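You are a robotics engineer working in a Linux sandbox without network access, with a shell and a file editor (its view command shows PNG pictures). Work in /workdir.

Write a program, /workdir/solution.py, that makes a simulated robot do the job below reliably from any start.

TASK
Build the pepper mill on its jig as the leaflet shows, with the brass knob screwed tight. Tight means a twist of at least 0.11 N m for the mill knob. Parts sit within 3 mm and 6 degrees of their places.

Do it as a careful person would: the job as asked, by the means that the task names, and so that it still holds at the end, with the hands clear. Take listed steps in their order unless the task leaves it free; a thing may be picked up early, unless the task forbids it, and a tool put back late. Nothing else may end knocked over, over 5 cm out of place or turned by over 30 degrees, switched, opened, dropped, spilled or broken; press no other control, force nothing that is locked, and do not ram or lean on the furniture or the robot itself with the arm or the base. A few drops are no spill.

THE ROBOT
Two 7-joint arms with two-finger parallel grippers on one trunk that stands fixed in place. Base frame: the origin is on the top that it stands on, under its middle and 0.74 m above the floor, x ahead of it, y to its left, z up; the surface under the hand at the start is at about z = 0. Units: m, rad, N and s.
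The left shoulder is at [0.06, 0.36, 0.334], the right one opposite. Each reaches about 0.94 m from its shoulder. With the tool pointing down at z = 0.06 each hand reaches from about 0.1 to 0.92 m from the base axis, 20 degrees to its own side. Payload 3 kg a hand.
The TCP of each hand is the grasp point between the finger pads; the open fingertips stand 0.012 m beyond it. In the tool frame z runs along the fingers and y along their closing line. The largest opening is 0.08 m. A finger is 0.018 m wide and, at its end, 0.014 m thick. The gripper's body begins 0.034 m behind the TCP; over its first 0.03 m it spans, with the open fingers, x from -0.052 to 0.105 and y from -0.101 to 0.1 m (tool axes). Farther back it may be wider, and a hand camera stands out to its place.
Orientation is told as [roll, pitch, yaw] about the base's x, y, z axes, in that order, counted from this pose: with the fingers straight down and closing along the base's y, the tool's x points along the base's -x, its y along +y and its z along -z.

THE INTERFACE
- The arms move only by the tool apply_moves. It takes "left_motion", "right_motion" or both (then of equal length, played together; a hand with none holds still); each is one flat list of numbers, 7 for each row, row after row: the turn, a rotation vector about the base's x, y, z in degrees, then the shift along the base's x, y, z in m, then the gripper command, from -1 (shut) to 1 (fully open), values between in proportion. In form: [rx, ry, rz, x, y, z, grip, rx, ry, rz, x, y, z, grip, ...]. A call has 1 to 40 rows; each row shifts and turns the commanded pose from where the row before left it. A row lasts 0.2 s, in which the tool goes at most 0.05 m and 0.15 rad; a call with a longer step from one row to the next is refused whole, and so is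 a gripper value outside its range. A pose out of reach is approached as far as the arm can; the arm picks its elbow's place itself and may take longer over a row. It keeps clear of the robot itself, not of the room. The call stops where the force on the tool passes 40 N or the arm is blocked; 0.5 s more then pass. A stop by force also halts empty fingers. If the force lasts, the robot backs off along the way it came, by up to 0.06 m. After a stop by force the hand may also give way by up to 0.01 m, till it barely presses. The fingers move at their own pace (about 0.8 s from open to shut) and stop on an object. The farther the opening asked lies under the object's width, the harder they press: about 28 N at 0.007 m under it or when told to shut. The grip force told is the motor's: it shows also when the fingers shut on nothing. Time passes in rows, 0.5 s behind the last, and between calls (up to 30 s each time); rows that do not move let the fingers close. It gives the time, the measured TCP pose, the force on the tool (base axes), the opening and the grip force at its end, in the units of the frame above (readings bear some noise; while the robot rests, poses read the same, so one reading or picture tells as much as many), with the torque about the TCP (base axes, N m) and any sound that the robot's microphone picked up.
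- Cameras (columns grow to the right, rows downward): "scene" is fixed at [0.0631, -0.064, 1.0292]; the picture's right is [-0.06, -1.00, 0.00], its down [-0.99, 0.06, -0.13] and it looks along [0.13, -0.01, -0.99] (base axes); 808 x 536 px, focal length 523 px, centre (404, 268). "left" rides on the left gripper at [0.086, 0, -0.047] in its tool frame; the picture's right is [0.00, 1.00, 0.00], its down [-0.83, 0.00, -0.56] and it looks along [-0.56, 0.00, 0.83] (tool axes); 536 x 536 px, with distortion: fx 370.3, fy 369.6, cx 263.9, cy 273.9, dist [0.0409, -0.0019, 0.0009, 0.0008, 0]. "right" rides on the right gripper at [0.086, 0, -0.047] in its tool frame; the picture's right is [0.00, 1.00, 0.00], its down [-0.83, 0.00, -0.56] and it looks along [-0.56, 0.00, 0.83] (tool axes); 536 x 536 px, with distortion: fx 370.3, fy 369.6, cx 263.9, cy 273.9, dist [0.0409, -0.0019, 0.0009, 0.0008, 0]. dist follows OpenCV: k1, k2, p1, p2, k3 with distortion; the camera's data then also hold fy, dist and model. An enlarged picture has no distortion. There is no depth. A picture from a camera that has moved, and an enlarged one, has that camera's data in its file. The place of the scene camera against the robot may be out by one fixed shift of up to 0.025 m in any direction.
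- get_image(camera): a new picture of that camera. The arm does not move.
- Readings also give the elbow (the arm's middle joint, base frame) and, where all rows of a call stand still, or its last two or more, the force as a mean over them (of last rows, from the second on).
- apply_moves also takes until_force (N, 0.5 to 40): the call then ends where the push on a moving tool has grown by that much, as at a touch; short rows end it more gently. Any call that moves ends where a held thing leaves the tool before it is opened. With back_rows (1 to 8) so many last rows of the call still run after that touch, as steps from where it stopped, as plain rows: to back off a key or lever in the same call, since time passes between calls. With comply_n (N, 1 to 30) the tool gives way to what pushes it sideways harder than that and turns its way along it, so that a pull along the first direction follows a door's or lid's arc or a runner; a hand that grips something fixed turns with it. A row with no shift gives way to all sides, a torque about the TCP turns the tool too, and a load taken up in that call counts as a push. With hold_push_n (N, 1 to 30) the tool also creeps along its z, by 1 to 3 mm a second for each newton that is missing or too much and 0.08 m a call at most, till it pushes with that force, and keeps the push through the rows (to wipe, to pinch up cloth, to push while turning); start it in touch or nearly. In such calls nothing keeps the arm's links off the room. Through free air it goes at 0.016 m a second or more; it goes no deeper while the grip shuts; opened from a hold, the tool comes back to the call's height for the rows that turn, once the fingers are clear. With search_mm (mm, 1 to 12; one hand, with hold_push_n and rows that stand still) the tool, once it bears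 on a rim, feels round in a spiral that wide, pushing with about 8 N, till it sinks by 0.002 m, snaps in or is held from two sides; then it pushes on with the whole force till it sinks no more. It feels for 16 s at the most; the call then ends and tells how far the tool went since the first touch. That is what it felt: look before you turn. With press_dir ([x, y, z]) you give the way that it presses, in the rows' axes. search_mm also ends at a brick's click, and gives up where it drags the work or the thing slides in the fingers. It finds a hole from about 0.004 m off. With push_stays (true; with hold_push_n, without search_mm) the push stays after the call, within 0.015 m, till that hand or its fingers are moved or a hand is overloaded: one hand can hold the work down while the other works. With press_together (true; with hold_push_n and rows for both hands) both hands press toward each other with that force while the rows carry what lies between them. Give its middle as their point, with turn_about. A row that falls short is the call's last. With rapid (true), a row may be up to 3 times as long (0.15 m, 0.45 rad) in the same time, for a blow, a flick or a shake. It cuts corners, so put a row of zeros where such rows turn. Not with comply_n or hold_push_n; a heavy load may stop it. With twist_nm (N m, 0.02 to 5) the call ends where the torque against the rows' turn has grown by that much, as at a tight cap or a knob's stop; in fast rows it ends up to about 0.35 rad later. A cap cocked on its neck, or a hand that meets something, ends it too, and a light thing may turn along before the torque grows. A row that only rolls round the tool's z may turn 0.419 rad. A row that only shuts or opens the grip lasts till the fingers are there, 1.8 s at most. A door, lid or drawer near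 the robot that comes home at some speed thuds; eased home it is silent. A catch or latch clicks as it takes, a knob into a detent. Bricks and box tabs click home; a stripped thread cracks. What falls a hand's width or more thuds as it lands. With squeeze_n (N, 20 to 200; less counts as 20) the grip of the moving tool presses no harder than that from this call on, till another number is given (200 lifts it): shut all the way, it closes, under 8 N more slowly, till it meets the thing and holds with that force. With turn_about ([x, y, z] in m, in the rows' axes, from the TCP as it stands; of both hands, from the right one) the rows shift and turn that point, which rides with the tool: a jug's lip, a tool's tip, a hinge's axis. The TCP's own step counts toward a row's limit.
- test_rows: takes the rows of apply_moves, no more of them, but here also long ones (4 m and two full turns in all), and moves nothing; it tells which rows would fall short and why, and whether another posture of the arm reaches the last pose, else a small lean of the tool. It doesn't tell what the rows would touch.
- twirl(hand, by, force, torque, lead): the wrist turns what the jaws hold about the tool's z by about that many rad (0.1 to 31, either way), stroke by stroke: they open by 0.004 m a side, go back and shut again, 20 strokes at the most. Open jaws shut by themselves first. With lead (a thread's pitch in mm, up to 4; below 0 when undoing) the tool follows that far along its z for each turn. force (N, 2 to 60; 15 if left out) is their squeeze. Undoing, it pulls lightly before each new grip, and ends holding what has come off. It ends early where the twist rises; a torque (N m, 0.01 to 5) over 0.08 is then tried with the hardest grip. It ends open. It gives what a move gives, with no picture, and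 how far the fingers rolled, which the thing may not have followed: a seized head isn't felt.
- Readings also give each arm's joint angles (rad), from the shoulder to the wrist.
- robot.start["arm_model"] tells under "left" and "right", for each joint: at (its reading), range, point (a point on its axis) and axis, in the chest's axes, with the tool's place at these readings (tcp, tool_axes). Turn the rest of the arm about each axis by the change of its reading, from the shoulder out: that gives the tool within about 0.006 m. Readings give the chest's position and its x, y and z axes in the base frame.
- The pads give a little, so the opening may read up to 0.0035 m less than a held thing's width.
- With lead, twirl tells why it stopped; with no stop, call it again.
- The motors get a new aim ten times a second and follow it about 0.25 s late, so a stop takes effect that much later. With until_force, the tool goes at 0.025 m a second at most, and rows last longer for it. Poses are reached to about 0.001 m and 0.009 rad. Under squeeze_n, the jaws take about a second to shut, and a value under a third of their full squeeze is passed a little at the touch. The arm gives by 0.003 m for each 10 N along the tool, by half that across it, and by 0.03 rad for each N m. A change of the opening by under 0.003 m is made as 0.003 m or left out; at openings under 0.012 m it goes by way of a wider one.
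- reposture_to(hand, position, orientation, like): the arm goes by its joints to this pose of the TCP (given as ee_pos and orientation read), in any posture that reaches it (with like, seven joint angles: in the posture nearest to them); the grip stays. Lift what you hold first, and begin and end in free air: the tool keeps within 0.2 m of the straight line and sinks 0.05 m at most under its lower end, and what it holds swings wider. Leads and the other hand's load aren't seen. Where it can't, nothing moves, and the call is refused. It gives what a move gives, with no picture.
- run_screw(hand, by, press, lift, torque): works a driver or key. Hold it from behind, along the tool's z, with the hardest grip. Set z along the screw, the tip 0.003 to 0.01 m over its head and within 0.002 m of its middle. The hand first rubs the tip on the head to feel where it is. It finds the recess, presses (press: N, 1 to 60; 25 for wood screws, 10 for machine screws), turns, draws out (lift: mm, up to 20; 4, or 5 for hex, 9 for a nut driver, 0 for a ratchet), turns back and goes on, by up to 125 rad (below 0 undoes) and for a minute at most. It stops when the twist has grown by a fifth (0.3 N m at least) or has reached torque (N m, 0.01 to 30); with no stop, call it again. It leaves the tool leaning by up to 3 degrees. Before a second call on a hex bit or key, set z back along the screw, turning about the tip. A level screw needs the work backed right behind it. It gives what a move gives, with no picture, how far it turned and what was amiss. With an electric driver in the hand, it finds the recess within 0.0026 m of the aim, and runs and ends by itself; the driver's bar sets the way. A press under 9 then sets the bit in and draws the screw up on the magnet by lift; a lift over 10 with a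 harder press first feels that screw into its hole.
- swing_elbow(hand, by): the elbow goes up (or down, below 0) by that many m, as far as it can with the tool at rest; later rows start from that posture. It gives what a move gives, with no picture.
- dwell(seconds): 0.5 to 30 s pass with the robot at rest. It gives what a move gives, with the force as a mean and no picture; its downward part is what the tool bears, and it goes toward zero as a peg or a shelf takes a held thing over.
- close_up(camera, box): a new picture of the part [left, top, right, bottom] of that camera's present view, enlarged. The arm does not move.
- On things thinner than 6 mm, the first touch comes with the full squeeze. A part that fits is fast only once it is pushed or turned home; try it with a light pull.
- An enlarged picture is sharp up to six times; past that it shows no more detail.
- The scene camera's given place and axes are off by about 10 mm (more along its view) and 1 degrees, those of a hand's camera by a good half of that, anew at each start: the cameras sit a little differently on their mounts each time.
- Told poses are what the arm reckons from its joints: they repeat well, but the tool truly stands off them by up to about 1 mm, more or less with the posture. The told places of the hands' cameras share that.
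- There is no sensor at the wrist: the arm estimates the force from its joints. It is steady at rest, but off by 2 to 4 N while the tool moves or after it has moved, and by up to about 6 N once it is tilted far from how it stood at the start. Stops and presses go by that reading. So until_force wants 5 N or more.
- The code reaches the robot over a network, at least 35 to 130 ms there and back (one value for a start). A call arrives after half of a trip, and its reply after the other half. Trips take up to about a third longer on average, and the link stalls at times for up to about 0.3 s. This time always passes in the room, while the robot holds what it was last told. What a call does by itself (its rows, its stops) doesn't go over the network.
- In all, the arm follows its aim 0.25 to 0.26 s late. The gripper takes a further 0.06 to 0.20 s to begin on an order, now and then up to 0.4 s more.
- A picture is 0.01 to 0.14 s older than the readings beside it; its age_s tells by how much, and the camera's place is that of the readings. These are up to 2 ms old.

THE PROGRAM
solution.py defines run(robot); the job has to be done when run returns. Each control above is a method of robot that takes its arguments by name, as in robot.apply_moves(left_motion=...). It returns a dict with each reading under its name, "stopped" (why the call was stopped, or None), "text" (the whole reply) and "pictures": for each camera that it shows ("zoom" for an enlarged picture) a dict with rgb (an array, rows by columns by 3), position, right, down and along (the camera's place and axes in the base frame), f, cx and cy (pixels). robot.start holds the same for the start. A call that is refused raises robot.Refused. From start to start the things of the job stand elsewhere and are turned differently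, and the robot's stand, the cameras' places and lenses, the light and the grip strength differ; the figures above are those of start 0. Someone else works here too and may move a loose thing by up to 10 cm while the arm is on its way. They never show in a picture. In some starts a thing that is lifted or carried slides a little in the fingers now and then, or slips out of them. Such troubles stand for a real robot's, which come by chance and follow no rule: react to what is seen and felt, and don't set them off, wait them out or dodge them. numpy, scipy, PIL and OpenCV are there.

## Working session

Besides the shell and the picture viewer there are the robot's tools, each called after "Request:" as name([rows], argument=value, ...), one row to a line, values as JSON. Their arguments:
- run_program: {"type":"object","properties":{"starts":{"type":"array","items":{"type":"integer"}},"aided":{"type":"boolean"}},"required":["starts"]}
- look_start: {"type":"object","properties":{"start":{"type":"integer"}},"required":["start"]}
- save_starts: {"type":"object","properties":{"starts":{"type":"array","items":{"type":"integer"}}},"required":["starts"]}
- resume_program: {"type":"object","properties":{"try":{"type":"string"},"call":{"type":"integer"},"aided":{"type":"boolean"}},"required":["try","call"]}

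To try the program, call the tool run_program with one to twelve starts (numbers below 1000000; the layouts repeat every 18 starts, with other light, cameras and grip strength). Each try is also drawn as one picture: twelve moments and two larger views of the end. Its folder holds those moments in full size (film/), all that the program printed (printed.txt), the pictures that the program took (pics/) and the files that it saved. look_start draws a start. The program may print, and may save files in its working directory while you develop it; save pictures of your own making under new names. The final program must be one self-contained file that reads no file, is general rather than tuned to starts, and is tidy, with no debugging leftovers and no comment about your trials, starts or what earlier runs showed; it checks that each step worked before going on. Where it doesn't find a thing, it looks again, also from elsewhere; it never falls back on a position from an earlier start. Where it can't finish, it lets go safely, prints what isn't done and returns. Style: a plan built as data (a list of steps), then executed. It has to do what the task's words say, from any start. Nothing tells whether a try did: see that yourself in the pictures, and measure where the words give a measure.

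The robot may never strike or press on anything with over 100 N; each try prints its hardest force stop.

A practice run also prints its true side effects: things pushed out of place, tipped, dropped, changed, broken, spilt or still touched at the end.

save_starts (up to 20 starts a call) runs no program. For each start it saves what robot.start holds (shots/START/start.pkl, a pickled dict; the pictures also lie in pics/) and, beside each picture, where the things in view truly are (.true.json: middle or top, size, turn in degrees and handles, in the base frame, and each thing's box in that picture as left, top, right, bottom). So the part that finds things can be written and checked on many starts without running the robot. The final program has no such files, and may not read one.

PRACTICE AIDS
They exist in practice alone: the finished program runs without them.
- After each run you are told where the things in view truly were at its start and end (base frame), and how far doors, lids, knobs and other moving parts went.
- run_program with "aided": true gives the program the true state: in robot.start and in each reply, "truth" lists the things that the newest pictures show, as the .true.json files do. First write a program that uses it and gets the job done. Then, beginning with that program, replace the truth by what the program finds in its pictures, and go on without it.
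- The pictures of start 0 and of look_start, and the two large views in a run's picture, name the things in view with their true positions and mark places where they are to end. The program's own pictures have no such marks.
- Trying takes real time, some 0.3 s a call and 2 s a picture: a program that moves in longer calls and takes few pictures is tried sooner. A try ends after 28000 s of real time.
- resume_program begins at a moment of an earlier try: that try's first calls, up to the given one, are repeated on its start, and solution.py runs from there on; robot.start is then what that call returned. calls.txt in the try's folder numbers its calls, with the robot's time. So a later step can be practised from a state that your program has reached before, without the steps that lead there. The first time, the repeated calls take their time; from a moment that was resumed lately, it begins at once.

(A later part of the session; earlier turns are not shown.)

```bash
cd /workdir; cat src/10_head.py src/20_parts.py src/30_view.py
```

```text
"""Builds the pepper mill on its jig, in the order of the leaflet.

The hand cameras are calibrated on the jig and find the parts by fitting their
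shapes to the pictures. Every path is simulated against a model of the table
before it is driven. PLAN, at the end of the file, lists the steps.
Lengths are in m, angles in rad, forces in N.
"""
import itertools
from collections import defaultdict
from contextlib import suppress
from dataclasses import dataclass, field, replace
from functools import cached_property

import cv2
import numpy as np
from scipy.optimize import least_squares
from scipy.spatial.transform import Rotation

UP = np.array([0.0, 0.0, 1.0])
FINGERS_DOWN = np.diag([-1.0, 1.0, -1.0])
QUARTER = np.pi / 2


class Trouble(Exception):
    """A step has gone wrong in a way that another attempt may mend."""


# ---------------------------------------------------------------- geometry

def norm(v):
    return np.linalg.norm(v, axis=-1)


def unit(v):
    return v / np.maximum(norm(v), 1e-12)[..., None]


def turn(rotvec):
    """The matrix of a rotation vector, or the matrices of several."""
    return Rotation.from_rotvec(rotvec).as_matrix()


def turn_between(start, end):
    """The rotation vector that takes one set of axes to another."""
    return Rotation.from_matrix(end @ np.swapaxes(start, -1, -2)).as_rotvec()


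def about_z(angle):
    return turn(np.multiply.outer(angle, UP))


def tool_axes(yaw, lean=0.0):
    """Axes of a hand that points down; a positive lean raises its camera."""
    return about_z(yaw) @ turn(np.multiply.outer(lean, [0.0, 1.0, 0.0])) @ FINGERS_DOWN


def heading(v):
    return np.arctan2(v[..., 1], v[..., 0])


def wrap(angle, period=2 * np.pi):
    return (angle + period / 2) % period - period / 2


def at_height(points, height):
    points = np.array(points, float)
    points[..., 2] = height
    return points


def lattice(steps):
    """The points of a grid from -1 to 1, with so many steps to either side along each axis."""
    return np.stack(np.meshgrid(*(np.arange(-n, n + 1) / n for n in steps)), -1).reshape(-1, len(steps))


def crossing(first, second):
    """Where two rays (origin, direction) come nearest to each other, and how far apart they are there."""
    (a, u), (b, v) = first, second
    s, t = np.linalg.lstsq(np.c_[u, -v], b - a, rcond=None)[0]
    return (a + s * u + b + t * v) / 2, norm(a + s * u - b - t * v)


def nearest_rotation(matrix):
    u, _, vt = np.linalg.svd(matrix)
    return u @ vt


def righting(axis):
    """The shortest rotation that brings an axis to point up."""
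    side = np.cross(axis, UP)
    if norm(side) < 1e-9:
        return np.eye(3) if axis[2] > 0 else turn([np.pi, 0.0, 0.0])
    return turn(unit(side) * np.arctan2(norm(side), axis[2]))


@dataclass
class Pose:
    """An origin and three axes, which are the columns of R."""
    p: np.ndarray
    R: np.ndarray = field(default_factory=lambda: np.eye(3))

    def __matmul__(self, other):
        return Pose(self.p + self.R @ other.p, self.R @ other.R)

    def inverse(self):
        return Pose(-self.R.T @ self.p, self.R.T)

    def out(self, points):
        return points @ self.R.T + self.p

    def into(self, points):
        return (points - self.p) @ self.R

    def shifted(self, by):
        return Pose(self.p + by, self.R)

    def changed(self, by, pivot):
        """Shifted by by[:3] and turned by by[3:] about a point."""
        rotation = turn(by[3:])
        return Pose(pivot + by[:3] + rotation @ (self.p - pivot), rotation @ self.R)

    def step_to(self, other):
        return np.r_[turn_between(self.R, other.R), other.p - self.p]

    def spun(self, angle):
        return Pose(self.p, self.R @ about_z(angle))

    def raised(self, by):
        return self.shifted(by * UP)

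    @property
    def axis(self):
        return self.R[:, 2]

    @property
    def tilt(self):
        return np.arccos(np.clip(self.R[2, 2], -1, 1))

    @property
    def yaw(self):
        return heading((righting(self.axis) @ self.R)[:, 0])


def is_upright(pose):
    return pose.tilt < 0.15


def is_lying(pose):
    return abs(pose.axis[2]) < 0.98


# -------------------------------------------------------------- the things

LEAN = np.radians(42)
BOARD_HEIGHT, BOSS_HEIGHT, SHOULDER_HEIGHT, TIP_HEIGHT = 0.012, 0.03, 0.1615, 0.1765


class Shape:
    """A solid made by sweeping a profile round the z axis, in a circle or a square.

    The outside and the bore are lists of (height, radius) in mm from the bottom
    up. The outside is square up to a height, and may be longer along y there.
    Where it is round, its radius is scaled by the factors of a pattern of ridges.
    """
    SIDES = 48

    def __init__(self, outside, bore=(), square_to=-1.0, square_bore=False, stretch=1.0, ridges=(1.0,)):
        self.outside = np.array(outside, float) / 1000
        self.bore = np.array(bore or [(outside[0][0], 0.01), (outside[-1][0], 0.01)], float) / 1000
        self.square_to, self.square_bore, self.stretch = square_to / 1000, square_bore, stretch
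        self.height = self.outside[-1, 0]
        angles = np.arange(self.SIDES) * 2 * np.pi / self.SIDES
        circle = np.c_[np.cos(angles), np.sin(angles)]
        square = circle / np.abs(circle).max(1, keepdims=True)
        ridged, self.core = circle * np.resize(ridges, self.SIDES)[:, None], min(ridges)
        rings = [(z, r * (square * [1, stretch] if z <= self.square_to else ridged)) for z, r in self.outside]
        rings += [(z, r * (square if square_bore else circle)) for z, r in self.bore[::-1]]
        self.corners = grid = np.array([np.c_[xy, np.full(self.SIDES, z)] for z, xy in rings])
        self.radius = norm(grid[..., :2]).max()
        onward, around = np.roll(grid, -1, 0), np.roll(grid, -1, 1)
        faces = unit(np.cross(around - onward, np.roll(around, -1, 0) - grid))
        self.edges = np.stack([np.vstack([grid, grid]), np.vstack([around, onward])], 2).reshape(-1, 2, 3)
        beside = np.vstack([np.roll(faces, 1, 0), np.roll(faces, 1, 1)])
        self.faces = np.stack([np.vstack([faces, faces]), beside], 2).reshape(-1, 2, 3)
        self.sharp = (self.faces[:, 0] * self.faces[:, 1]).sum(1) < np.cos(np.radians(40))

    def radius_at(self, height):
        return np.interp(height, *self.outside.T)

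    def contains(self, points, skin=0.0002):
        x, y, z = np.abs(points[..., 0]), np.abs(points[..., 1]), points[..., 2]
        out = np.where(z <= self.square_to, np.maximum(x, y / self.stretch), np.hypot(x, y) / self.core)
        inner = np.maximum(x, y) if self.square_bore else np.hypot(x, y)
        solid = (z > self.outside[0, 0] + skin) & (z < self.height - skin)
        for level in (z - skin, z + skin):
            solid &= out < self.radius_at(level) - skin
            solid &= inner > np.interp(level, *self.bore.T, left=-1, right=-1) + skin
        return solid


@dataclass(frozen=True, eq=False)
class Thing:
    name: str
    shape: Shape
    colour: tuple       # ranges of its log(red / blue) and its log brightness, less those of the table
    seat: float = 0.0   # how high its bottom is in the finished mill
    grips: tuple = ()   # (lean, height of the TCP over its bottom), the best first
    hold: float = 0.0   # how far from its bottom it is taken to be stood up after a fall
    rests: tuple = ()   # the tilts, in degrees, at which it can lie on the table
    keyed: bool = False

    @property
    def height(self):
        return self.shape.height

    @property
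    def radius(self):
        return self.shape.radius

    @property
    def spins(self):
        """The turns about its axis that are tried for it."""
        return np.arange(6 * round(self.shape.stretch) if self.keyed else 1) * np.pi / 12

    @property
    def has_ends(self):
        """Whether its two ends differ and it can stand on either."""
        return 180 in self.rests

    @property
    def safe_tilt(self):
        """A tilt from which it surely settles upright."""
        return 0.7 * np.arctan2(self.shape.outside[0, 1], self.height / 2)

    @property
    def size(self):
        return np.hypot(self.height, 2 * self.radius)

    def middle(self, pose):
        return pose.out(self.height / 2 * UP)

    def hull(self, pose):
        return pose.out(self.shape.corners[:len(self.shape.outside), ::3].reshape(-1, 3))

    def ground(self, pose):
        """The height of what it rests on: the table, or the board of the jig."""
        return BOARD_HEIGHT * (self.hull(pose)[:, 2].min() > 0.008)

    def reversed(self, pose):
        """Its pose when turned end for end."""
        tilt, yaw = np.pi - pose.tilt, heading(-pose.axis)
        tilt = min(np.radians((0, *self.rests)), key=lambda rest: abs(rest - tilt))
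        return self.resting(tilt, yaw).shifted(at_height(self.middle(pose), self.ground(pose)))

    def resting(self, tilt, yaw):
        """Its pose on the table at a tilt toward a heading, with its middle over the origin."""
        pose = Pose(np.zeros(3), about_z(yaw) @ turn([0.0, tilt, 0.0]))
        return pose.shifted(-at_height(self.middle(pose), self.hull(pose)[:, 2].min() if tilt else 0))


STEEL, DARK_STEEL, BRASS = ((0, 0.45), (-0.5, 1.5)), ((0, 0.35), (-1.2, -0.2)), ((0.9, 3), (-1, 1))
BEECH, WALNUT = ((0.5, 1.2), (-0.25, 0.6)), ((0.25, 0.8), (-1.2, -0.3))
THREADED_END = [(145.51, 2.68), (158, 2.68), (159.3, 2.3), (160.3, 1.35), (160.7, 0.02)]

JIG = Thing("jig", Shape([(0, 59.8), (11.5, 59.8), (12, 18.8), (30, 18.8)],
                         [(16.4, 0.01), (16.4, 7.4), (30, 7.5)], square_to=11.5, square_bore=True), BEECH, keyed=True)
HOLDER = Thing("shaft's holder", Shape([(0, 20), (20, 20)], [(6, 0.01), (6, 7.5), (20, 7.5)],
                                       square_to=20, square_bore=True, stretch=1.875), BEECH, keyed=True)
SHAFT = Thing("mill shaft", Shape([(0.15, 6.9), (13.7, 6.9), (14, 6.6), (14, 2.95), (145.5, 2.95), *THREADED_END],
                                  square_to=145.5),
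              STEEL, seat=0.016, grips=((0, 0.136),), hold=0.12, rests=(91.7, 99, 82), keyed=True)
CONE = Thing("grinding cone", Shape([(0, 12), (9, 12), (18, 7.5)], [(0, 3.35), (18, 3.35)],
                                    square_bore=True, ridges=(0.955, 1, 1)),
             STEEL, seat=0.03, grips=((LEAN, 0.016),), hold=0.013, rests=(90, 116, 180), keyed=True)
RING = Thing("grinding ring", Shape([(0, 19), (16.8, 19), (18, 17.8)], [(0, 12.9), (9, 12.9), (18, 8.75)]),
             DARK_STEEL, seat=0.03, grips=((LEAN, 0.016),), hold=0.014, rests=(90, 180))
SPRING = Thing("spring", Shape([(2, 6.2), (13, 6.2)], [(2, 5.3), (13, 5.3)]),
               DARK_STEEL, seat=0.048, grips=((LEAN, 0.016),), hold=0.014, rests=(90,))
BUSH = Thing("guide bush", Shape([(0, 13), (8.5, 13), (9.5, 12)], [(0, 4.75), (9.5, 4.75)]),
             BRASS, seat=0.062, grips=((LEAN, 0.016),), hold=0.013, rests=(90, 180))
FOOT = Thing("mill foot",
             Shape([(0, 27.7), (1.3, 28.8), (12, 28.8), (26, 26.6), (30, 27.1), (39, 25.5), (52, 25.3),
                    (52, 18.8), (59, 18.8), (60, 17.8)], [(0, 20.7), (1.3, 19.5), (36.5, 19.5), (36.5, 13.9), (60, 13.9)]),
             WALNUT, seat=0.012, grips=((LEAN, 0.051),), hold=0.042, rests=(95, 180))
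BODY = Thing("mill body",
             Shape([(0, 25.5), (8.7, 25.5), (19.8, 22), (29.5, 20.5), (37.8, 20.9), (48.3, 22.3), (57, 24.9), (60, 25.4)],
                   [(0, 19.5), (8.7, 19.5), (8.7, 13.9), (60, 13.9)]),
             BEECH, seat=0.064, grips=((LEAN, 0.04),), hold=0.036, rests=(90, 180))
HEAD = Thing("mill head",
             Shape([(0, 12.5), (1, 13.4), (7, 13.4), (7, 23.9), (13.5, 27.4), (26.5, 27.4), (35.4, 22.3), (38.5, 15.8)],
                   [(0, 6.1), (1.8, 4.75), (38.5, 4.75)]),
             WALNUT, seat=0.117, grips=((LEAN, 0.021), (0, 0.028)), hold=0.026, rests=(30, 90, 180))
PLATE = Thing("drive plate", Shape([(0, 15), (7.7, 15), (8.5, 14.2)], [(0, 3.35), (8.5, 3.35)], square_bore=True),
              STEEL, seat=0.1555, grips=((LEAN, 0.016), (0, 0.0133)), hold=0.013, rests=(90, 180), keyed=True)
KNOB = Thing("mill knob", Shape([(0, 8.1), (3, 8.1), (5, 10.9), (15.5, 10.9), (16.5, 10.4), (19.8, 7), (20.5, 5)]),
             BRASS, seat=0.164, grips=((0, 0.0135),), hold=0.014, rests=(90, 180))
PARTS = (SHAFT, CONE, RING, SPRING, BUSH, FOOT, BODY, HEAD, PLATE, KNOB)

BOSS = Thing("jig's boss", Shape([(12, 18.8), (30, 18.8)]), STEEL)
ROD = Thing("shaft's rod", Shape([(15, 2.95), (145.5, 2.95), *THREADED_END], square_to=145.5), STEEL, keyed=True)
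FINGER = Thing("finger", Shape([(0, 7), (60, 7)], square_to=60, stretch=1.3), DARK_STEEL)


# ---------------------------------------------------------------- pictures

def camera_pose(picture):
    axes = np.array([picture["right"], picture["down"], picture["along"]]).T
    return Pose(np.array(picture["position"]), nearest_rotation(axes))


def sample(image, pixels):
    pixels = np.ascontiguousarray(pixels, np.float32)
    return cv2.remap(image, pixels, None, cv2.INTER_LINEAR, borderMode=cv2.BORDER_CONSTANT)


class View:
    """A picture without distortion from a camera that rides on a tool."""
    DIRECTIONS = 12

    def __init__(self, picture, tool, mount):
        self.rgb, self.tool, self.camera = picture["rgb"], tool, tool @ mount
        self.f, self.centre = picture["f"], np.array([picture["cx"], picture["cy"]])
        self.size = np.array(self.rgb.shape[1::-1])

    def project(self, points, camera=None):
        local = (camera or self.camera).into(points)
        return self.centre + self.f * local[..., :2] / np.maximum(local[..., 2:], 0.005)

    def on_level(self, pixels, height):
        rays = np.concatenate([(pixels - self.centre) / self.f, np.ones_like(pixels[..., :1])], -1)
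        rays = rays @ self.camera.R.T
        return self.camera.p + rays * (height - self.camera.p[2]) / np.minimum(rays[..., 2:], -0.05)

    def shows(self, pixels):
        return ((pixels > 2) & (pixels < self.size - 3)).all(-1)

    def scale(self, point):
        """Pixels to the metre at a point."""
        return self.f / max(self.camera.into(point)[2], 0.005)

    def cover(self, points):
        """The mask of the hull of some points."""
        mask = np.zeros(self.rgb.shape[:2], np.uint8)
        pixels = np.clip(self.project(points.reshape(-1, 3)), -9999, 9999)
        return cv2.fillConvexPoly(mask, cv2.convexHull(pixels.round().astype(np.int32)), 1) > 0

    @cached_property
    def slopes(self):
        """The gradients of the three colours along x and y, in units of the grain."""
        smooth = cv2.GaussianBlur(np.sqrt(self.rgb.astype(np.float32) + 4), (0, 0), 1.3)
        along = [cv2.Sobel(smooth, cv2.CV_32F, dx, 1 - dx) for dx in (1, 0)]
        grain = max(np.median(np.hypot(norm(along[0]), norm(along[1]))), 0.1)
        return [slope / grain for slope in along]

    @staticmethod
    def edginess(slope_x, slope_y, normal):
        """How steep a picture is along a normal, and how clear an edge that is, from 0 to 1."""
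        square = ((slope_x * normal[..., :1] + slope_y * normal[..., 1:]) ** 2).sum(-1)
        whole = (slope_x ** 2 + slope_y ** 2).sum(-1) + 1e-6
        return np.sqrt(square), square / (square + 12) * (square / whole) ** 3

    @cached_property
    def edge_maps(self):
        angles = np.arange(self.DIRECTIONS) * np.pi / self.DIRECTIONS
        normals = np.c_[np.cos(angles), np.sin(angles)].astype(np.float32)
        return np.dstack([self.edginess(*self.slopes, normal)[1] for normal in normals])

    def outline(self, shape, pose, hiders=(), count=320):
        """Points of a shape that should lie on edges of the picture, and the edges' normals."""
        eye = pose.into(self.camera.p)
        facing = np.einsum("nfa,na->nf", shape.faces, eye - shape.edges.mean(1)) > 0
        edges = shape.edges[(facing[:, 0] != facing[:, 1]) | (shape.sharp & facing.any(1))]
        ends = self.project(pose.out(edges))
        run = ends[:, 1] - ends[:, 0]
        length = np.cumsum(norm(run) * self.shows(ends).any(1) + 1e-9)
        along = (np.arange(count) + 0.5) / count * length[-1]
        index = np.searchsorted(length, along)
        left = (length[index] - along) / (norm(run[index]) + 1e-9)
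        points = edges[index, 1] + left[:, None] * (edges[index, 0] - edges[index, 1])
        placed = pose.out(points)
        steps = np.r_[0.0006, 0.0012, np.arange(0.002, 0.07, 0.0015), np.arange(0.07, 0.17, 0.004)]
        rays = placed[:, None] + unit(self.camera.p - placed)[:, None] * steps[:, None]
        seen = self.shows(self.project(placed)) & (placed[:, 2] > -0.002)
        seen &= ~shape.contains(pose.into(rays)).any(1)
        for hider, place in hiders:
            seen &= ~hider.shape.contains(place.into(rays)).any(1)
        return points[seen], unit(run[index][seen] @ [[0, -1], [1, 0]])

    def edges_near(self, pixels, normals, reach):
        """The clearest edge near each pixel along its normal, and how clear it is."""
        offsets = np.arange(-reach - 1, reach + 1.01, 0.5)
        line = pixels[:, None] + offsets[:, None] * normals[:, None]
        steep, clear = self.edginess(*(sample(s, line) for s in self.slopes), normals[:, None])
        before, here, after = steep[:, :-2], steep[:, 1:-1], steep[:, 2:]
        merit = ((here >= before) & (here > after)) * clear[:, 1:-1]
        best = (merit * here ** 0.25 * np.exp(-0.5 * (offsets[1:-1] / reach) ** 2)).argmax(1)
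        at = np.arange(len(pixels)), best
        bend = np.minimum(before[at] - 2 * here[at] + after[at], -1e-6)
        offset = offsets[1:-1][best] + 0.25 * np.clip((before[at] - after[at]) / bend, -2, 2)
        return pixels + offset[:, None] * normals, merit[at]


# ------------------------------------------------------- fitting the shapes

def freedom(shift=(0, 0, 0), rotation=(0, 0, 0), axes=np.eye(3)):
    """The ways in which a pose may be off, one in each row, at their full length."""
    rows = np.diag(np.r_[shift, rotation]) @ np.kron(np.eye(2), axes.T)
    return rows[norm(rows) > 0]


@dataclass
class Match:
    """Points of a shape, and the edges in a view that belong to them."""
    view: View
    points: np.ndarray
    normals: np.ndarray
    pixels: np.ndarray
    weights: np.ndarray

    @classmethod
    def of(cls, view, shape, pose, hiders, reach):
        points, normals = view.outline(shape, pose, hiders)
        if len(points) < 12:
            return cls(view, points, normals, np.zeros_like(normals), np.zeros(len(points)))
        return cls(view, points, normals, *view.edges_near(view.project(pose.out(points)), normals, reach))

    def misses(self, pose, camera=None):
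        return ((self.view.project(pose.out(self.points), camera) - self.pixels) * self.normals).sum(1)


@dataclass
class Fit:
    """The poses of a shape around a guess, each given by its shares of the freedom."""
    view: View
    shape: Shape
    guess: Pose
    free: np.ndarray
    hiders: list
    pivot: np.ndarray

    def pose(self, shares):
        return self.guess.changed(shares @ self.free, self.pivot)

    def pixels(self, points, shares):
        changes = shares @ self.free
        turned = (self.guess.out(points) - self.pivot) @ np.swapaxes(turn(changes[:, 3:]), 1, 2)
        return self.view.project(turned + (self.pivot + changes[:, :3])[:, None])

    def search(self, middle, span, keep):
        """The shares whose outlines lie best on edges, from ever finer grids."""
        view = self.view
        points, normals = view.outline(self.shape, self.pose(middle), self.hiders, count=200)
        if len(points) < 12:
            return []
        nudged = self.pixels(points, middle + 0.01 * np.diag(span)) - self.pixels(points, middle[None])
        travel, spacing = 100 * np.percentile(norm(nudged), 80, axis=1), 2.5
        while np.prod(2 * np.ceil(travel / spacing) + 1) > 7000:
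            spacing *= 1.1
        steps = np.ceil(travel / spacing)
        shares = np.clip(middle + span * lattice(steps), -1, 1)
        moved = self.pixels(points, shares)
        direction = np.round(heading(normals) / np.pi * view.DIRECTIONS).astype(int) % view.DIRECTIONS
        maps = cv2.dilate(view.edge_maps, np.ones((2 * int(spacing / 2) + 1,) * 2, np.uint8))
        x, y = np.moveaxis(np.clip(moved.round().astype(int), 0, view.size - 1), -1, 0)
        shown = view.shows(moved)
        merit = (maps[y, x, direction] * shown).sum(1) / np.maximum(shown.sum(1), 0.7 * len(points))
        merit -= 0.02 * norm(shares)
        found, finer = [], spacing > 4 and steps.max() > 2
        for _ in range(keep):
            best = merit.argmax()
            found += self.search(shares[best], span * np.minimum(1.3 / steps, 1), 1) if finer else [shares[best]]
            merit[norm(moved - moved[best]).mean(1) < 1.5 * spacing] = -1
        return found

    def refine(self, shares):
        """Draws a pose onto the edges; gives it and the share of its outline that edges bear out."""
        snug = max(1.5, 0.0003 * self.view.scale(self.pivot))
        for reach in (snug + 2.5, snug, snug):
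            match = Match.of(self.view, self.shape, self.pose(shares), self.hiders, reach)

            def misses(trial):
                return np.r_[match.misses(self.pose(trial)) * match.weights * 3 / reach, trial]

            shares = least_squares(misses, 0.999 * shares, bounds=(-1, 1), loss="cauchy", max_nfev=10).x
        borne = match.weights * np.exp(-(match.misses(self.pose(shares)) / snug) ** 2)
        return self.pose(shares), borne.sum() / max(len(borne), 60)


def locate(view, thing, guess, free, hiders=(), keep=3, pivot=None):
    """The best fit of a thing within the freedom around a guess, and its support."""
    fit = Fit(view, thing.shape, guess, free, hiders, thing.middle(guess) if pivot is None else pivot)
    starts = fit.search(np.zeros(len(free)), np.ones(len(free)), keep)
    return max(map(fit.refine, starts), key=support_of, default=(guess, 0.0))


def support_of(found):
    return found[1]


def locate_nearest(view, thing, guess, freedoms, hiders, pivot):
    """The fit within the first of ever wider freedoms, unless a wider one gives a clearly better fit."""
    fits = [locate(view, thing, guess, free, hiders, pivot=pivot) for free in freedoms]
    return fits[np.argmax([support - 0.08 * rank for rank, (_, support) in enumerate(fits)])]


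def adjust_mount(matches, jig, told):
    """The camera's pose on its tool and the jig's pose that agree best with views of the jig."""
    def poses(x):
        return told @ Pose(x[:3], turn(x[3:6])), Pose(at_height(jig.p, 0) + x[6:9], about_z(x[9]) @ jig.R)

    def misses(x):
        mount, place = poses(x)
        seen = [match.misses(place, match.view.tool @ mount) * match.weights
                / (0.00015 * match.view.scale(place.p) * np.sqrt(len(match.weights))) for match in matches]
        return np.concatenate(seen + [x / ([0.01] * 3 + [0.015] * 3 + [0.1, 0.1, 0.001, 1])])

    return poses(least_squares(misses, np.zeros(10), loss="soft_l1", x_scale="jac").x)
```

```bash
cd /workdir; cat src/40_kin.py src/42_find.py
```

```text
# ------------------------------------------------- the robot and its room

# Balls that cover the right arm: link, place from the shoulder with all joints
# at zero, radius. The left arm is its mirror image.
ARM_BALLS = np.array([
    (0, 0.0, 0.0, -0.27, 0.08), (0, -0.07, 0.0, -0.27, 0.09), (0, 0.0, 0.0, -0.17, 0.065),
    (1, 0.0, 0.0, -0.08, 0.075), (1, 0.0, 0.06, 0.0, 0.07), (1, 0.0, -0.06, 0.0, 0.07),
    (2, 0.0, 0.0, 0.1, 0.07), (3, 0.0, 0.0, 0.19, 0.062), (3, 0.02, 0.0, 0.26, 0.065),
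    (3, 0.0825, 0.05, 0.316, 0.06), (3, 0.0825, -0.05, 0.316, 0.06),
    (4, 0.03, 0.0, 0.38, 0.068), (5, 0.0, 0.0, 0.45, 0.06), (5, 0.0, 0.025, 0.52, 0.058),
    (5, 0.0, 0.075, 0.575, 0.045), (5, 0.0, 0.088, 0.635, 0.048), (5, 0.0, 0.08, 0.7, 0.062),
    (6, 0.0, 0.0, 0.7, 0.064), (6, -0.045, 0.0, 0.7, 0.056), (6, -0.088, 0.0, 0.652, 0.052),
    (6, -0.088, 0.0, 0.725, 0.05)])
TRUNK_BALLS, FOREARM_FROM = slice(0, 7), 14

# Balls that cover the wrist, the camera and the gripper's body, in tool axes.
WRIST_BALLS = [(0.0, 0.0, -0.14, 0.052)] + [(0.0, side * y, z, r) for side in (-1, 1) for y, z, r in
                                            ((0.06, -0.145, 0.03), (0.085, -0.105, 0.02))]
CAMERA_BALLS = [(0.093, 0.0, -0.068, 0.025), (0.065, 0.0, -0.086, 0.008), (0.045, 0.0, -0.094, 0.008)]
PALM_BALLS = ([(0.0, y, -0.08, 0.026) for y in np.linspace(-0.08, 0.08, 7)]
              + [(x, y, -0.047, 0.011) for x in (-0.01, 0.01) for y in np.linspace(-0.093, 0.093, 13)]
              + [(-0.044, y, z, 0.009) for y in (-0.011, 0.011) for z in (-0.056, -0.079)])
HAND_BALLS = np.array(WRIST_BALLS + CAMERA_BALLS + PALM_BALLS)

OPEN = 0.08
ARM_GUARD, HAND_GUARD = 0.018, 0.031  # how far the robot keeps its links and its hands from itself
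POLE = [(-0.01, 0.0, 0.035, 1.1), (0.0, 0.0, 0.06, 0.115), (0.04, 0.0, 0.045, 0.115)]
LEAFLET_HALF_WIDTH, LEAFLET_HEIGHT, LEAFLET_RUN, LEAFLET_DEPTH = 0.21, 0.265, 0.135, 0.2


def finger_balls(gap):
    """Balls that cover the fingers at an opening, in tool axes."""
    return np.array([(x, side * (gap / 2 + y), z, r) for side in (-1, 1) for x, y, z, r in
                     ((-0.004, 0.007, 0.005, 0.0095), (0.004, 0.007, 0.005, 0.0095),
                      (0.0, 0.012, -0.012, 0.011), (0.0, 0.02, -0.028, 0.012))])


@dataclass
class Room:
    """What a moving arm has to keep clear of."""
    posts: list            # x, y, radius and top of upright cylinders
    blocks: list           # pose, half lengths and top of boxes on the table
    leaflet: Pose          # the middle of its front edge, with x to its back
    wall: float            # the x of the wall behind the table
    other_arm: np.ndarray  # balls
    floor: float = 0.0     # the height that all but the fingers stay above
    slack: float = 0.0     # how much of the usual margin is given up in a tight place

    def distance(self, points):
        posts = np.array(self.posts)
        across = norm(points[..., None, :2] - posts[:, :2]) - posts[:, 2]
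        nearest = np.minimum(self.outside(across, points[..., 2:] - posts[:, 3]).min(-1), self.wall - points[..., 0])
        for pose, half, top in self.blocks:
            beside = np.abs(pose.into(points)[..., :2]) - half
            across = self.outside(beside[..., 0], beside[..., 1])
            nearest = np.minimum(nearest, self.outside(across, points[..., 2] - top))
        x, y, z = np.moveaxis(self.leaflet.into(points), -1, 0)
        front = (z * LEAFLET_RUN - x * LEAFLET_HEIGHT) / np.hypot(LEAFLET_RUN, LEAFLET_HEIGHT)
        section = np.maximum(np.maximum(front, x - LEAFLET_DEPTH), z - LEAFLET_HEIGHT)
        return np.minimum(nearest, self.outside(section, np.abs(y) - LEAFLET_HALF_WIDTH) - 0.006)

    @staticmethod
    def outside(a, b):
        return np.hypot(np.maximum(a, 0), np.maximum(b, 0)) + np.minimum(np.maximum(a, b), 0)


class Chain:
    """Kinematics of one arm; q holds one posture in each row."""

    def __init__(self, model, chest):
        self.low, self.high = np.array(model["range"]).T + [[0.01], [-0.01]]
        self.points = chest.out(np.array(model["point"]))
        self.axes = unit(np.array(model["axis"]) @ chest.R.T)
        self.tool = chest @ Pose(np.array(model["tcp"]), np.array(model["tool_axes"]).T)
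        links = self.links(-np.array([model["at"]]))
        p, R = self.tcp(links)
        self.points, self.axes = (v[0] for v in self.joints(links))
        self.tool = Pose(p[0], nearest_rotation(R[0]))
        self.shoulder = self.points[0]
        self.handedness = np.sign(self.axes[0, 2])

    def links(self, q):
        """How each link is turned and shifted from where it is at zero."""
        R, p = np.tile(np.eye(3), (len(q), 8, 1, 1)), np.zeros((len(q), 8, 3))
        for j, (point, axis) in enumerate(zip(self.points, self.axes)):
            k = np.cross(np.eye(3), axis)
            angle = q[:, j, None, None]
            R[:, j + 1] = R[:, j] @ (np.eye(3) + np.sin(angle) * k + (1 - np.cos(angle)) * (k @ k))
            p[:, j + 1] = p[:, j] + (R[:, j] - R[:, j + 1]) @ point
        return R, p

    def joints(self, links):
        R, p = links[0][:, :7], links[1][:, :7]
        return np.einsum("njab,jb->nja", R, self.points) + p, np.einsum("njab,jb->nja", R, self.axes)

    def tcp(self, links):
        return links[0][:, 7] @ self.tool.p + links[1][:, 7], links[0][:, 7] @ self.tool.R

    def pose(self, q):
        p, R = self.tcp(self.links(q[None]))
        return Pose(p[0], R[0])

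    def balls(self, q, carried):
        """Centres and radii of the arm's balls, then of those in tool axes."""
        links = self.links(q)
        link = ARM_BALLS[:, 0].astype(int)
        at_zero = ARM_BALLS[:, 1:4] * [1, self.handedness, 1] + self.shoulder
        arm = np.einsum("nsab,sb->nsa", links[0][:, link], at_zero)
        p, R = self.tcp(links)
        hand = carried[:, :3] @ np.swapaxes(R, 1, 2) + p[:, None]
        return np.hstack([arm + links[1][:, link], hand]), np.r_[ARM_BALLS[:, 4], carried[:, 3]]

    def jacobian(self, links):
        points, axes = self.joints(links)
        return np.swapaxes(np.dstack([np.cross(axes, self.tcp(links)[0][:, None] - points), axes]), 1, 2)

    def step(self, q, p, R, centring=0.0):
        """The smallest change of the joints toward a pose, and what was missing before it."""
        links = self.links(q)
        at, axes = self.tcp(links)
        error, jacobian = np.hstack([p - at, turn_between(axes, R)]), self.jacobian(links)
        place = (2 * q - self.low - self.high) / (self.high - self.low)
        drift = -centring * place ** 5
        free = np.ones_like(q)
        for _ in range(2):
            j = jacobian * free[:, None]
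            rest = error[..., None] - j @ drift[..., None]
            solved = np.linalg.solve(j @ np.swapaxes(j, 1, 2) + 1e-4 * np.eye(6), rest)
            change = (np.swapaxes(j, 1, 2) @ solved)[..., 0] + drift * free
            free = free * ~((np.abs(place) > 0.999) & (change * place > 0))
        change *= np.minimum(1, 0.35 / np.maximum(np.abs(change).max(1, keepdims=True), 1e-9))
        return np.clip(q + change, self.low, self.high), norm(error[:, :3]) + 0.1 * norm(error[:, 3:])

    def postures(self, p, R):
        """Postures that reach the poses, and for each the index of its pose."""
        sign = self.handedness
        seeds = np.array([(sign * swing, bend, -sign * 1.15 * swing, 2.3, sign * wrist, 1.0, 0.0)
                          for swing, bend, wrist in ((0, 0.2, 0), (1, 0.7, 0.8), (-1, 0.7, -0.8),
                                                     (1.3, -0.9, -1.5), (-1.3, -0.9, 1.5))])
        index = np.repeat(np.arange(len(p)), 2 * len(seeds))
        q = np.tile(np.repeat(seeds, 2, axis=0), (len(p), 1))
        p, R = p[index], R[index]
        q[:, 0] += sign * heading(p - self.shoulder)
        roll = turn_between(self.tcp(self.links(q))[1], R)
        q[:, 6] = np.einsum("na,na->n", roll, self.joints(self.links(q))[1][:, 6])
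        q[1::2, 6] -= np.sign(q[1::2, 6]) * 2 * np.pi
        usable = (q[:, 6] > self.low[6] - 1) & (q[:, 6] < self.high[6] + 1)
        q, p, R, index = np.clip(q, self.low, self.high)[usable], p[usable], R[usable], index[usable]
        for centring in [0.15] * 24 + [0.0] * 5:
            q, missing = self.step(q, p, R, centring)
        return q[missing < 5e-4], index[missing < 5e-4]

    def strain(self, q):
        """Grows as a posture nears the joints' ends or a singularity, stretches out or drops its elbow."""
        room, links = np.minimum(q - self.low, self.high - q), self.links(q)
        elbow, jacobian = self.joints(links)[0][:, 3], self.jacobian(links)
        agility = np.sqrt(np.abs(np.linalg.det(jacobian @ np.swapaxes(jacobian, 1, 2))))
        return ((np.maximum(1 - room / [0.4, 0.4, 0.4, 0.2, 0.4, 0.3, 0.4], 0) ** 2).sum(1)
                + 3 * np.maximum(1 - agility / 0.04, 0) ** 2
                + 2 * np.maximum(1.1 - q[:, 3], 0) + 4 * np.maximum(0.56 - elbow[:, 2], 0))

    def clearance(self, q, room, carried):
        """The least room around the arm and what it carries, less a margin for the arm."""
        centres, radii = self.balls(q, np.vstack([HAND_BALLS, carried]))
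        arm, fixed = len(ARM_BALLS), len(ARM_BALLS) + len(HAND_BALLS)
        gaps = room.distance(centres) - radii + room.slack
        gaps[:, :fixed] = np.minimum(gaps[:, :fixed], centres[:, :fixed, 2] - radii[:fixed] - room.floor)
        gaps[:, :arm + len(WRIST_BALLS)] -= 0.008
        least = gaps[:, TRUNK_BALLS.stop:].min(1)
        guarded = radii + np.where(np.arange(len(radii)) < arm, ARM_GUARD, HAND_GUARD) - room.slack
        for balls, reach, first in ((centres[:, TRUNK_BALLS], radii[TRUNK_BALLS], FOREARM_FROM),
                                    (room.other_arm[None, :, :3], room.other_arm[:, 3], TRUNK_BALLS.stop)):
            near = centres[:, first:]
            squares = ((near ** 2).sum(2)[..., None] + (balls ** 2).sum(2)[:, None]
                       - 2 * near @ np.swapaxes(balls, 1, 2))
            apart = np.sqrt(np.maximum(squares, 0)) - reach - guarded[first:, None]
            least = np.minimum(least, apart.min((1, 2)))
        return least

    def follow(self, q, legs, room, carried):
        """Simulates straight legs (p, R) from each posture.

        Gives the last postures, the least clearance (negative where a leg is
        out of reach) and the greatest strain on the way.
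        """
        least, strain = np.full(len(q), np.inf), self.strain(q)
        for p, R in legs:
            p0, R0 = self.tcp(self.links(q))
            shift, rotvec = p - p0, turn_between(R0, R)
            count = int(max(norm(shift).max() / 0.025, norm(rotvec).max() / 0.15)) + 1
            for share in np.arange(1, count + 1) / count:
                before = q
                for _ in range(3):
                    q, missing = self.step(q, p0 + share * shift, turn(share * rotvec) @ R0)
                lost = (missing > 0.001) | (np.abs(q - before).max(1) > 0.45)
                least = np.minimum(least, np.where(lost, -1.0, self.clearance(q, room, carried)))
                strain = np.maximum(strain, self.strain(q))
        return q, least, strain


# ---------------------------------------------------------- finding things

BALL = 1.15 * unit(np.array([v for v in itertools.product((-1, 0, 1), repeat=3) if any(v)], float))


def leaflet_corners(pose, margin=0.0):
    section = [(-margin, 0), (LEAFLET_DEPTH + margin, 0), (LEAFLET_RUN - margin, LEAFLET_HEIGHT + margin)]
    return pose.out(np.array([(x, side * (LEAFLET_HALF_WIDTH + margin), z)
                              for x, z in section for side in (-1, 1)]))


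def leaflet_contrast(views, places):
    """For places (x, y, yaw): how much brighter than its surroundings the sheet's rim would be."""
    across = np.linspace(-0.95, 0.95, 20) * LEAFLET_HALF_WIDTH
    slope = unit(np.array([LEAFLET_RUN, 0, LEAFLET_HEIGHT]))
    rim = [((0, y, 0), slope) for y in across]
    rim += [(s * slope + (0, side * LEAFLET_HALF_WIDTH, 0), (0, -side, 0))
            for side in (-1, 1) for s in np.linspace(0.01, 0.12, 7)]
    points, inward = np.swapaxes(np.array(rim), 0, 1)
    axes, origins = np.swapaxes(about_z(places[:, 2]), 1, 2), at_height(places, 0)[:, None]
    total, count = 0, 0
    for view in views:
        red = cv2.GaussianBlur(np.log(view.rgb[..., 0].astype(np.float32) + 10), (0, 0), 1.5)
        inner, outer = (view.project((points + step * inward) @ axes + origins) for step in (0.014, -0.014))
        shown = view.shows(inner) & view.shows(outer)
        total += (np.clip((sample(red, inner) - sample(red, outer)) / 0.5, -1, 1) * shown).sum(1)
        count += shown.sum(1)
    return total / np.maximum(count, 20)


def find_leaflet(views):
    best, span = np.array([0.5, 0.0, 0.0]), np.array([0.18, 0.36, 0.45])
    for steps in ((12, 20, 7), (5, 5, 5)):
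        places = best + span * lattice(steps)
        contrast = leaflet_contrast(views, places)
        best, span = places[contrast > contrast.max() - 0.02].mean(0), 1.5 * span / steps
    return Pose(at_height(best, 0), about_z(best[2])), contrast.max()


@dataclass
class Top:
    """A level rectangle on which things may lie."""
    middle: Pose
    half: np.ndarray


class Sight:
    """A view of a top: where it is not hidden by known solids, and where it looks odd."""

    def __init__(self, view, top, solids, smoothing):
        self.view, self.level = view, top.middle.p[2]
        grid = np.dstack(np.meshgrid(*(np.arange(n, dtype=float) for n in view.size)))
        self.open = (np.abs(top.middle.into(view.on_level(grid, self.level))[..., :2]) < top.half).all(-1)
        for points in solids:
            if view.camera.into(points)[..., 2].max() > 0.01:
                self.open &= ~view.cover(points)
        logs = np.log(cv2.GaussianBlur(view.rgb.astype(np.float32), (0, 0), 0.9) + 10)
        tint = logs - logs.mean(2, keepdims=True)
        usual = np.median(tint[self.open], axis=0) if self.open.any() else 0
        bare = self.open & (norm(tint - usual) < 0.08)
        for _ in range(2):
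            sums = np.dstack([logs, np.ones(bare.shape)]).astype(np.float32) * bare[..., None]
            sums = cv2.GaussianBlur(sums, (0, 0), smoothing) + 0.003 * sums.mean((0, 1)) + 1e-9
            self.colour = logs - sums[..., :3] / sums[..., 3:]
            light = self.colour.mean(2)
            odd = np.hypot(norm(self.colour - light[..., None]) / 0.07, light / 0.3) > 1
            bare = self.open & (cv2.dilate(odd.astype(np.uint8), np.ones((7, 7))) == 0)
        odd = cv2.morphologyEx((odd & self.open).astype(np.uint8), cv2.MORPH_CLOSE, np.ones((3, 3)))
        self.contours = cv2.findContours(odd, cv2.RETR_EXTERNAL, cv2.CHAIN_APPROX_NONE)[0]
        self.odd = cv2.drawContours(odd, self.contours, -1, 1, cv2.FILLED) > 0

    def blobs(self):
        """The odd patches that are larger than crumbs: large ones first, those that are cut off last."""
        inner = cv2.erode(np.pad(self.open[1:-1, 1:-1], 1).astype(np.uint8), np.ones((3, 3)))
        blobs = []
        for contour in self.contours:
            middle, sides, _ = rectangle = cv2.minAreaRect(contour)
            runs = np.diff(self.view.on_level(cv2.boxPoints(rectangle), 0.0), axis=0)
            scale = self.view.scale(self.view.on_level(np.array(middle), 0.015))
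            length, area = (max(sides) + 1) / scale, cv2.contourArea(contour) / scale ** 2
            if 0.009 < length < 0.23 and area > 0.005 ** 2:
                cut = inner[contour[:, 0, 1], contour[:, 0, 0]].mean() < 0.7
                blobs.append(Blob(self.view, np.array(middle), length, heading(max(runs, key=norm)), area, cut))
        return sorted(blobs, key=lambda blob: (blob.cut, -blob.area))

    def has_stray(self, point, reach):
        """Whether anything thicker than a finger stands near a point."""
        width = int(0.014 * self.view.scale(point)) + 1
        rows, columns = np.nonzero(cv2.erode(self.odd.astype(np.uint8), np.ones((width, width))))
        return (norm(self.view.on_level(np.c_[columns, rows].astype(float), 0.0) - at_height(point, 0)) < reach).any()

    def likeness(self, thing, pose):
        """How well a thing at a pose would account for an odd patch, by its outline and colour."""
        cover = self.view.cover(thing.hull(pose))
        rim = 2 * int(0.004 * self.view.scale(pose.p)) + 1
        near = cv2.dilate(cover.astype(np.uint8), np.ones((rim, rim))) > 0
        inside = cover & self.odd
        if not inside.any():
            return 0.0
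        overlap = inside.sum() / max((cover & self.open | near & self.odd).sum(), 0.6 * cover.sum())
        colour = np.median(self.colour[inside] @ np.array([[1, 0, -1], [1 / 3] * 3]).T, axis=0)
        return overlap - np.abs(colour - np.clip(colour, *np.transpose(thing.colour))) @ [1.5, 0.7]


@dataclass
class Blob:
    view: View
    pixel: np.ndarray
    length: float
    yaw: float
    area: float
    cut: bool

    def point(self, height):
        return self.view.on_level(self.pixel, height)


def poses_for(blob, thing, tilt, level):
    """Guesses at how a thing at a tilt lies in a blob, each with how far it may be off."""
    lying = abs(np.sin(tilt)) > 0.1
    for yaw in blob.yaw + np.arange(0, 12, 6 if thing is SHAFT else 1) * np.pi / 6 if lying else thing.spins:
        guess = thing.resting(tilt, yaw).raised(level)
        guess = guess.shifted(at_height(blob.point(thing.middle(guess)[2]), 0))
        sides = cv2.minAreaRect(blob.view.project(thing.hull(guess)).astype(np.float32))[1]
        yield guess, 0.005 + abs(blob.length - max(sides) / blob.view.scale(guess.p)) / 2


def identify(sight, blob, things, fallen, depth=0.0):
    """The thing that accounts best for a blob: its score from 0 to 2, the thing and its pose.

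    The outline alone is enough for the shaft, which mirrors the table, and for what lies on the jig's wood.
    """
    best = 0.0, None, None
    for thing in sorted(things, key=lambda thing: abs(thing.size - blob.length)):
        if best[0] > 1.5 or blob.length < (1.0 if blob.cut else 1.4) * thing.radius:
            continue
        for tilt in np.radians((0, *thing.rests) if thing in fallen else (0,)):
            for guess, slack in poses_for(blob, thing, tilt, sight.level):
                lying = is_lying(guess)
                free = freedom((slack, slack, depth), (0, 0, 0.3 if lying else 0.15 * thing.keyed))
                pose, support = locate(sight.view, thing, guess, free, keep=1 if lying or thing.keyed else 3)
                if support > max(best[0] - 1, 0.2):
                    faint = thing is SHAFT or sight.level > 0
                    likeness = max(sight.likeness(thing, pose), support * faint)
                    best = max(best, (support + likeness, thing, pose), key=lambda found: found[0])
    return best
```

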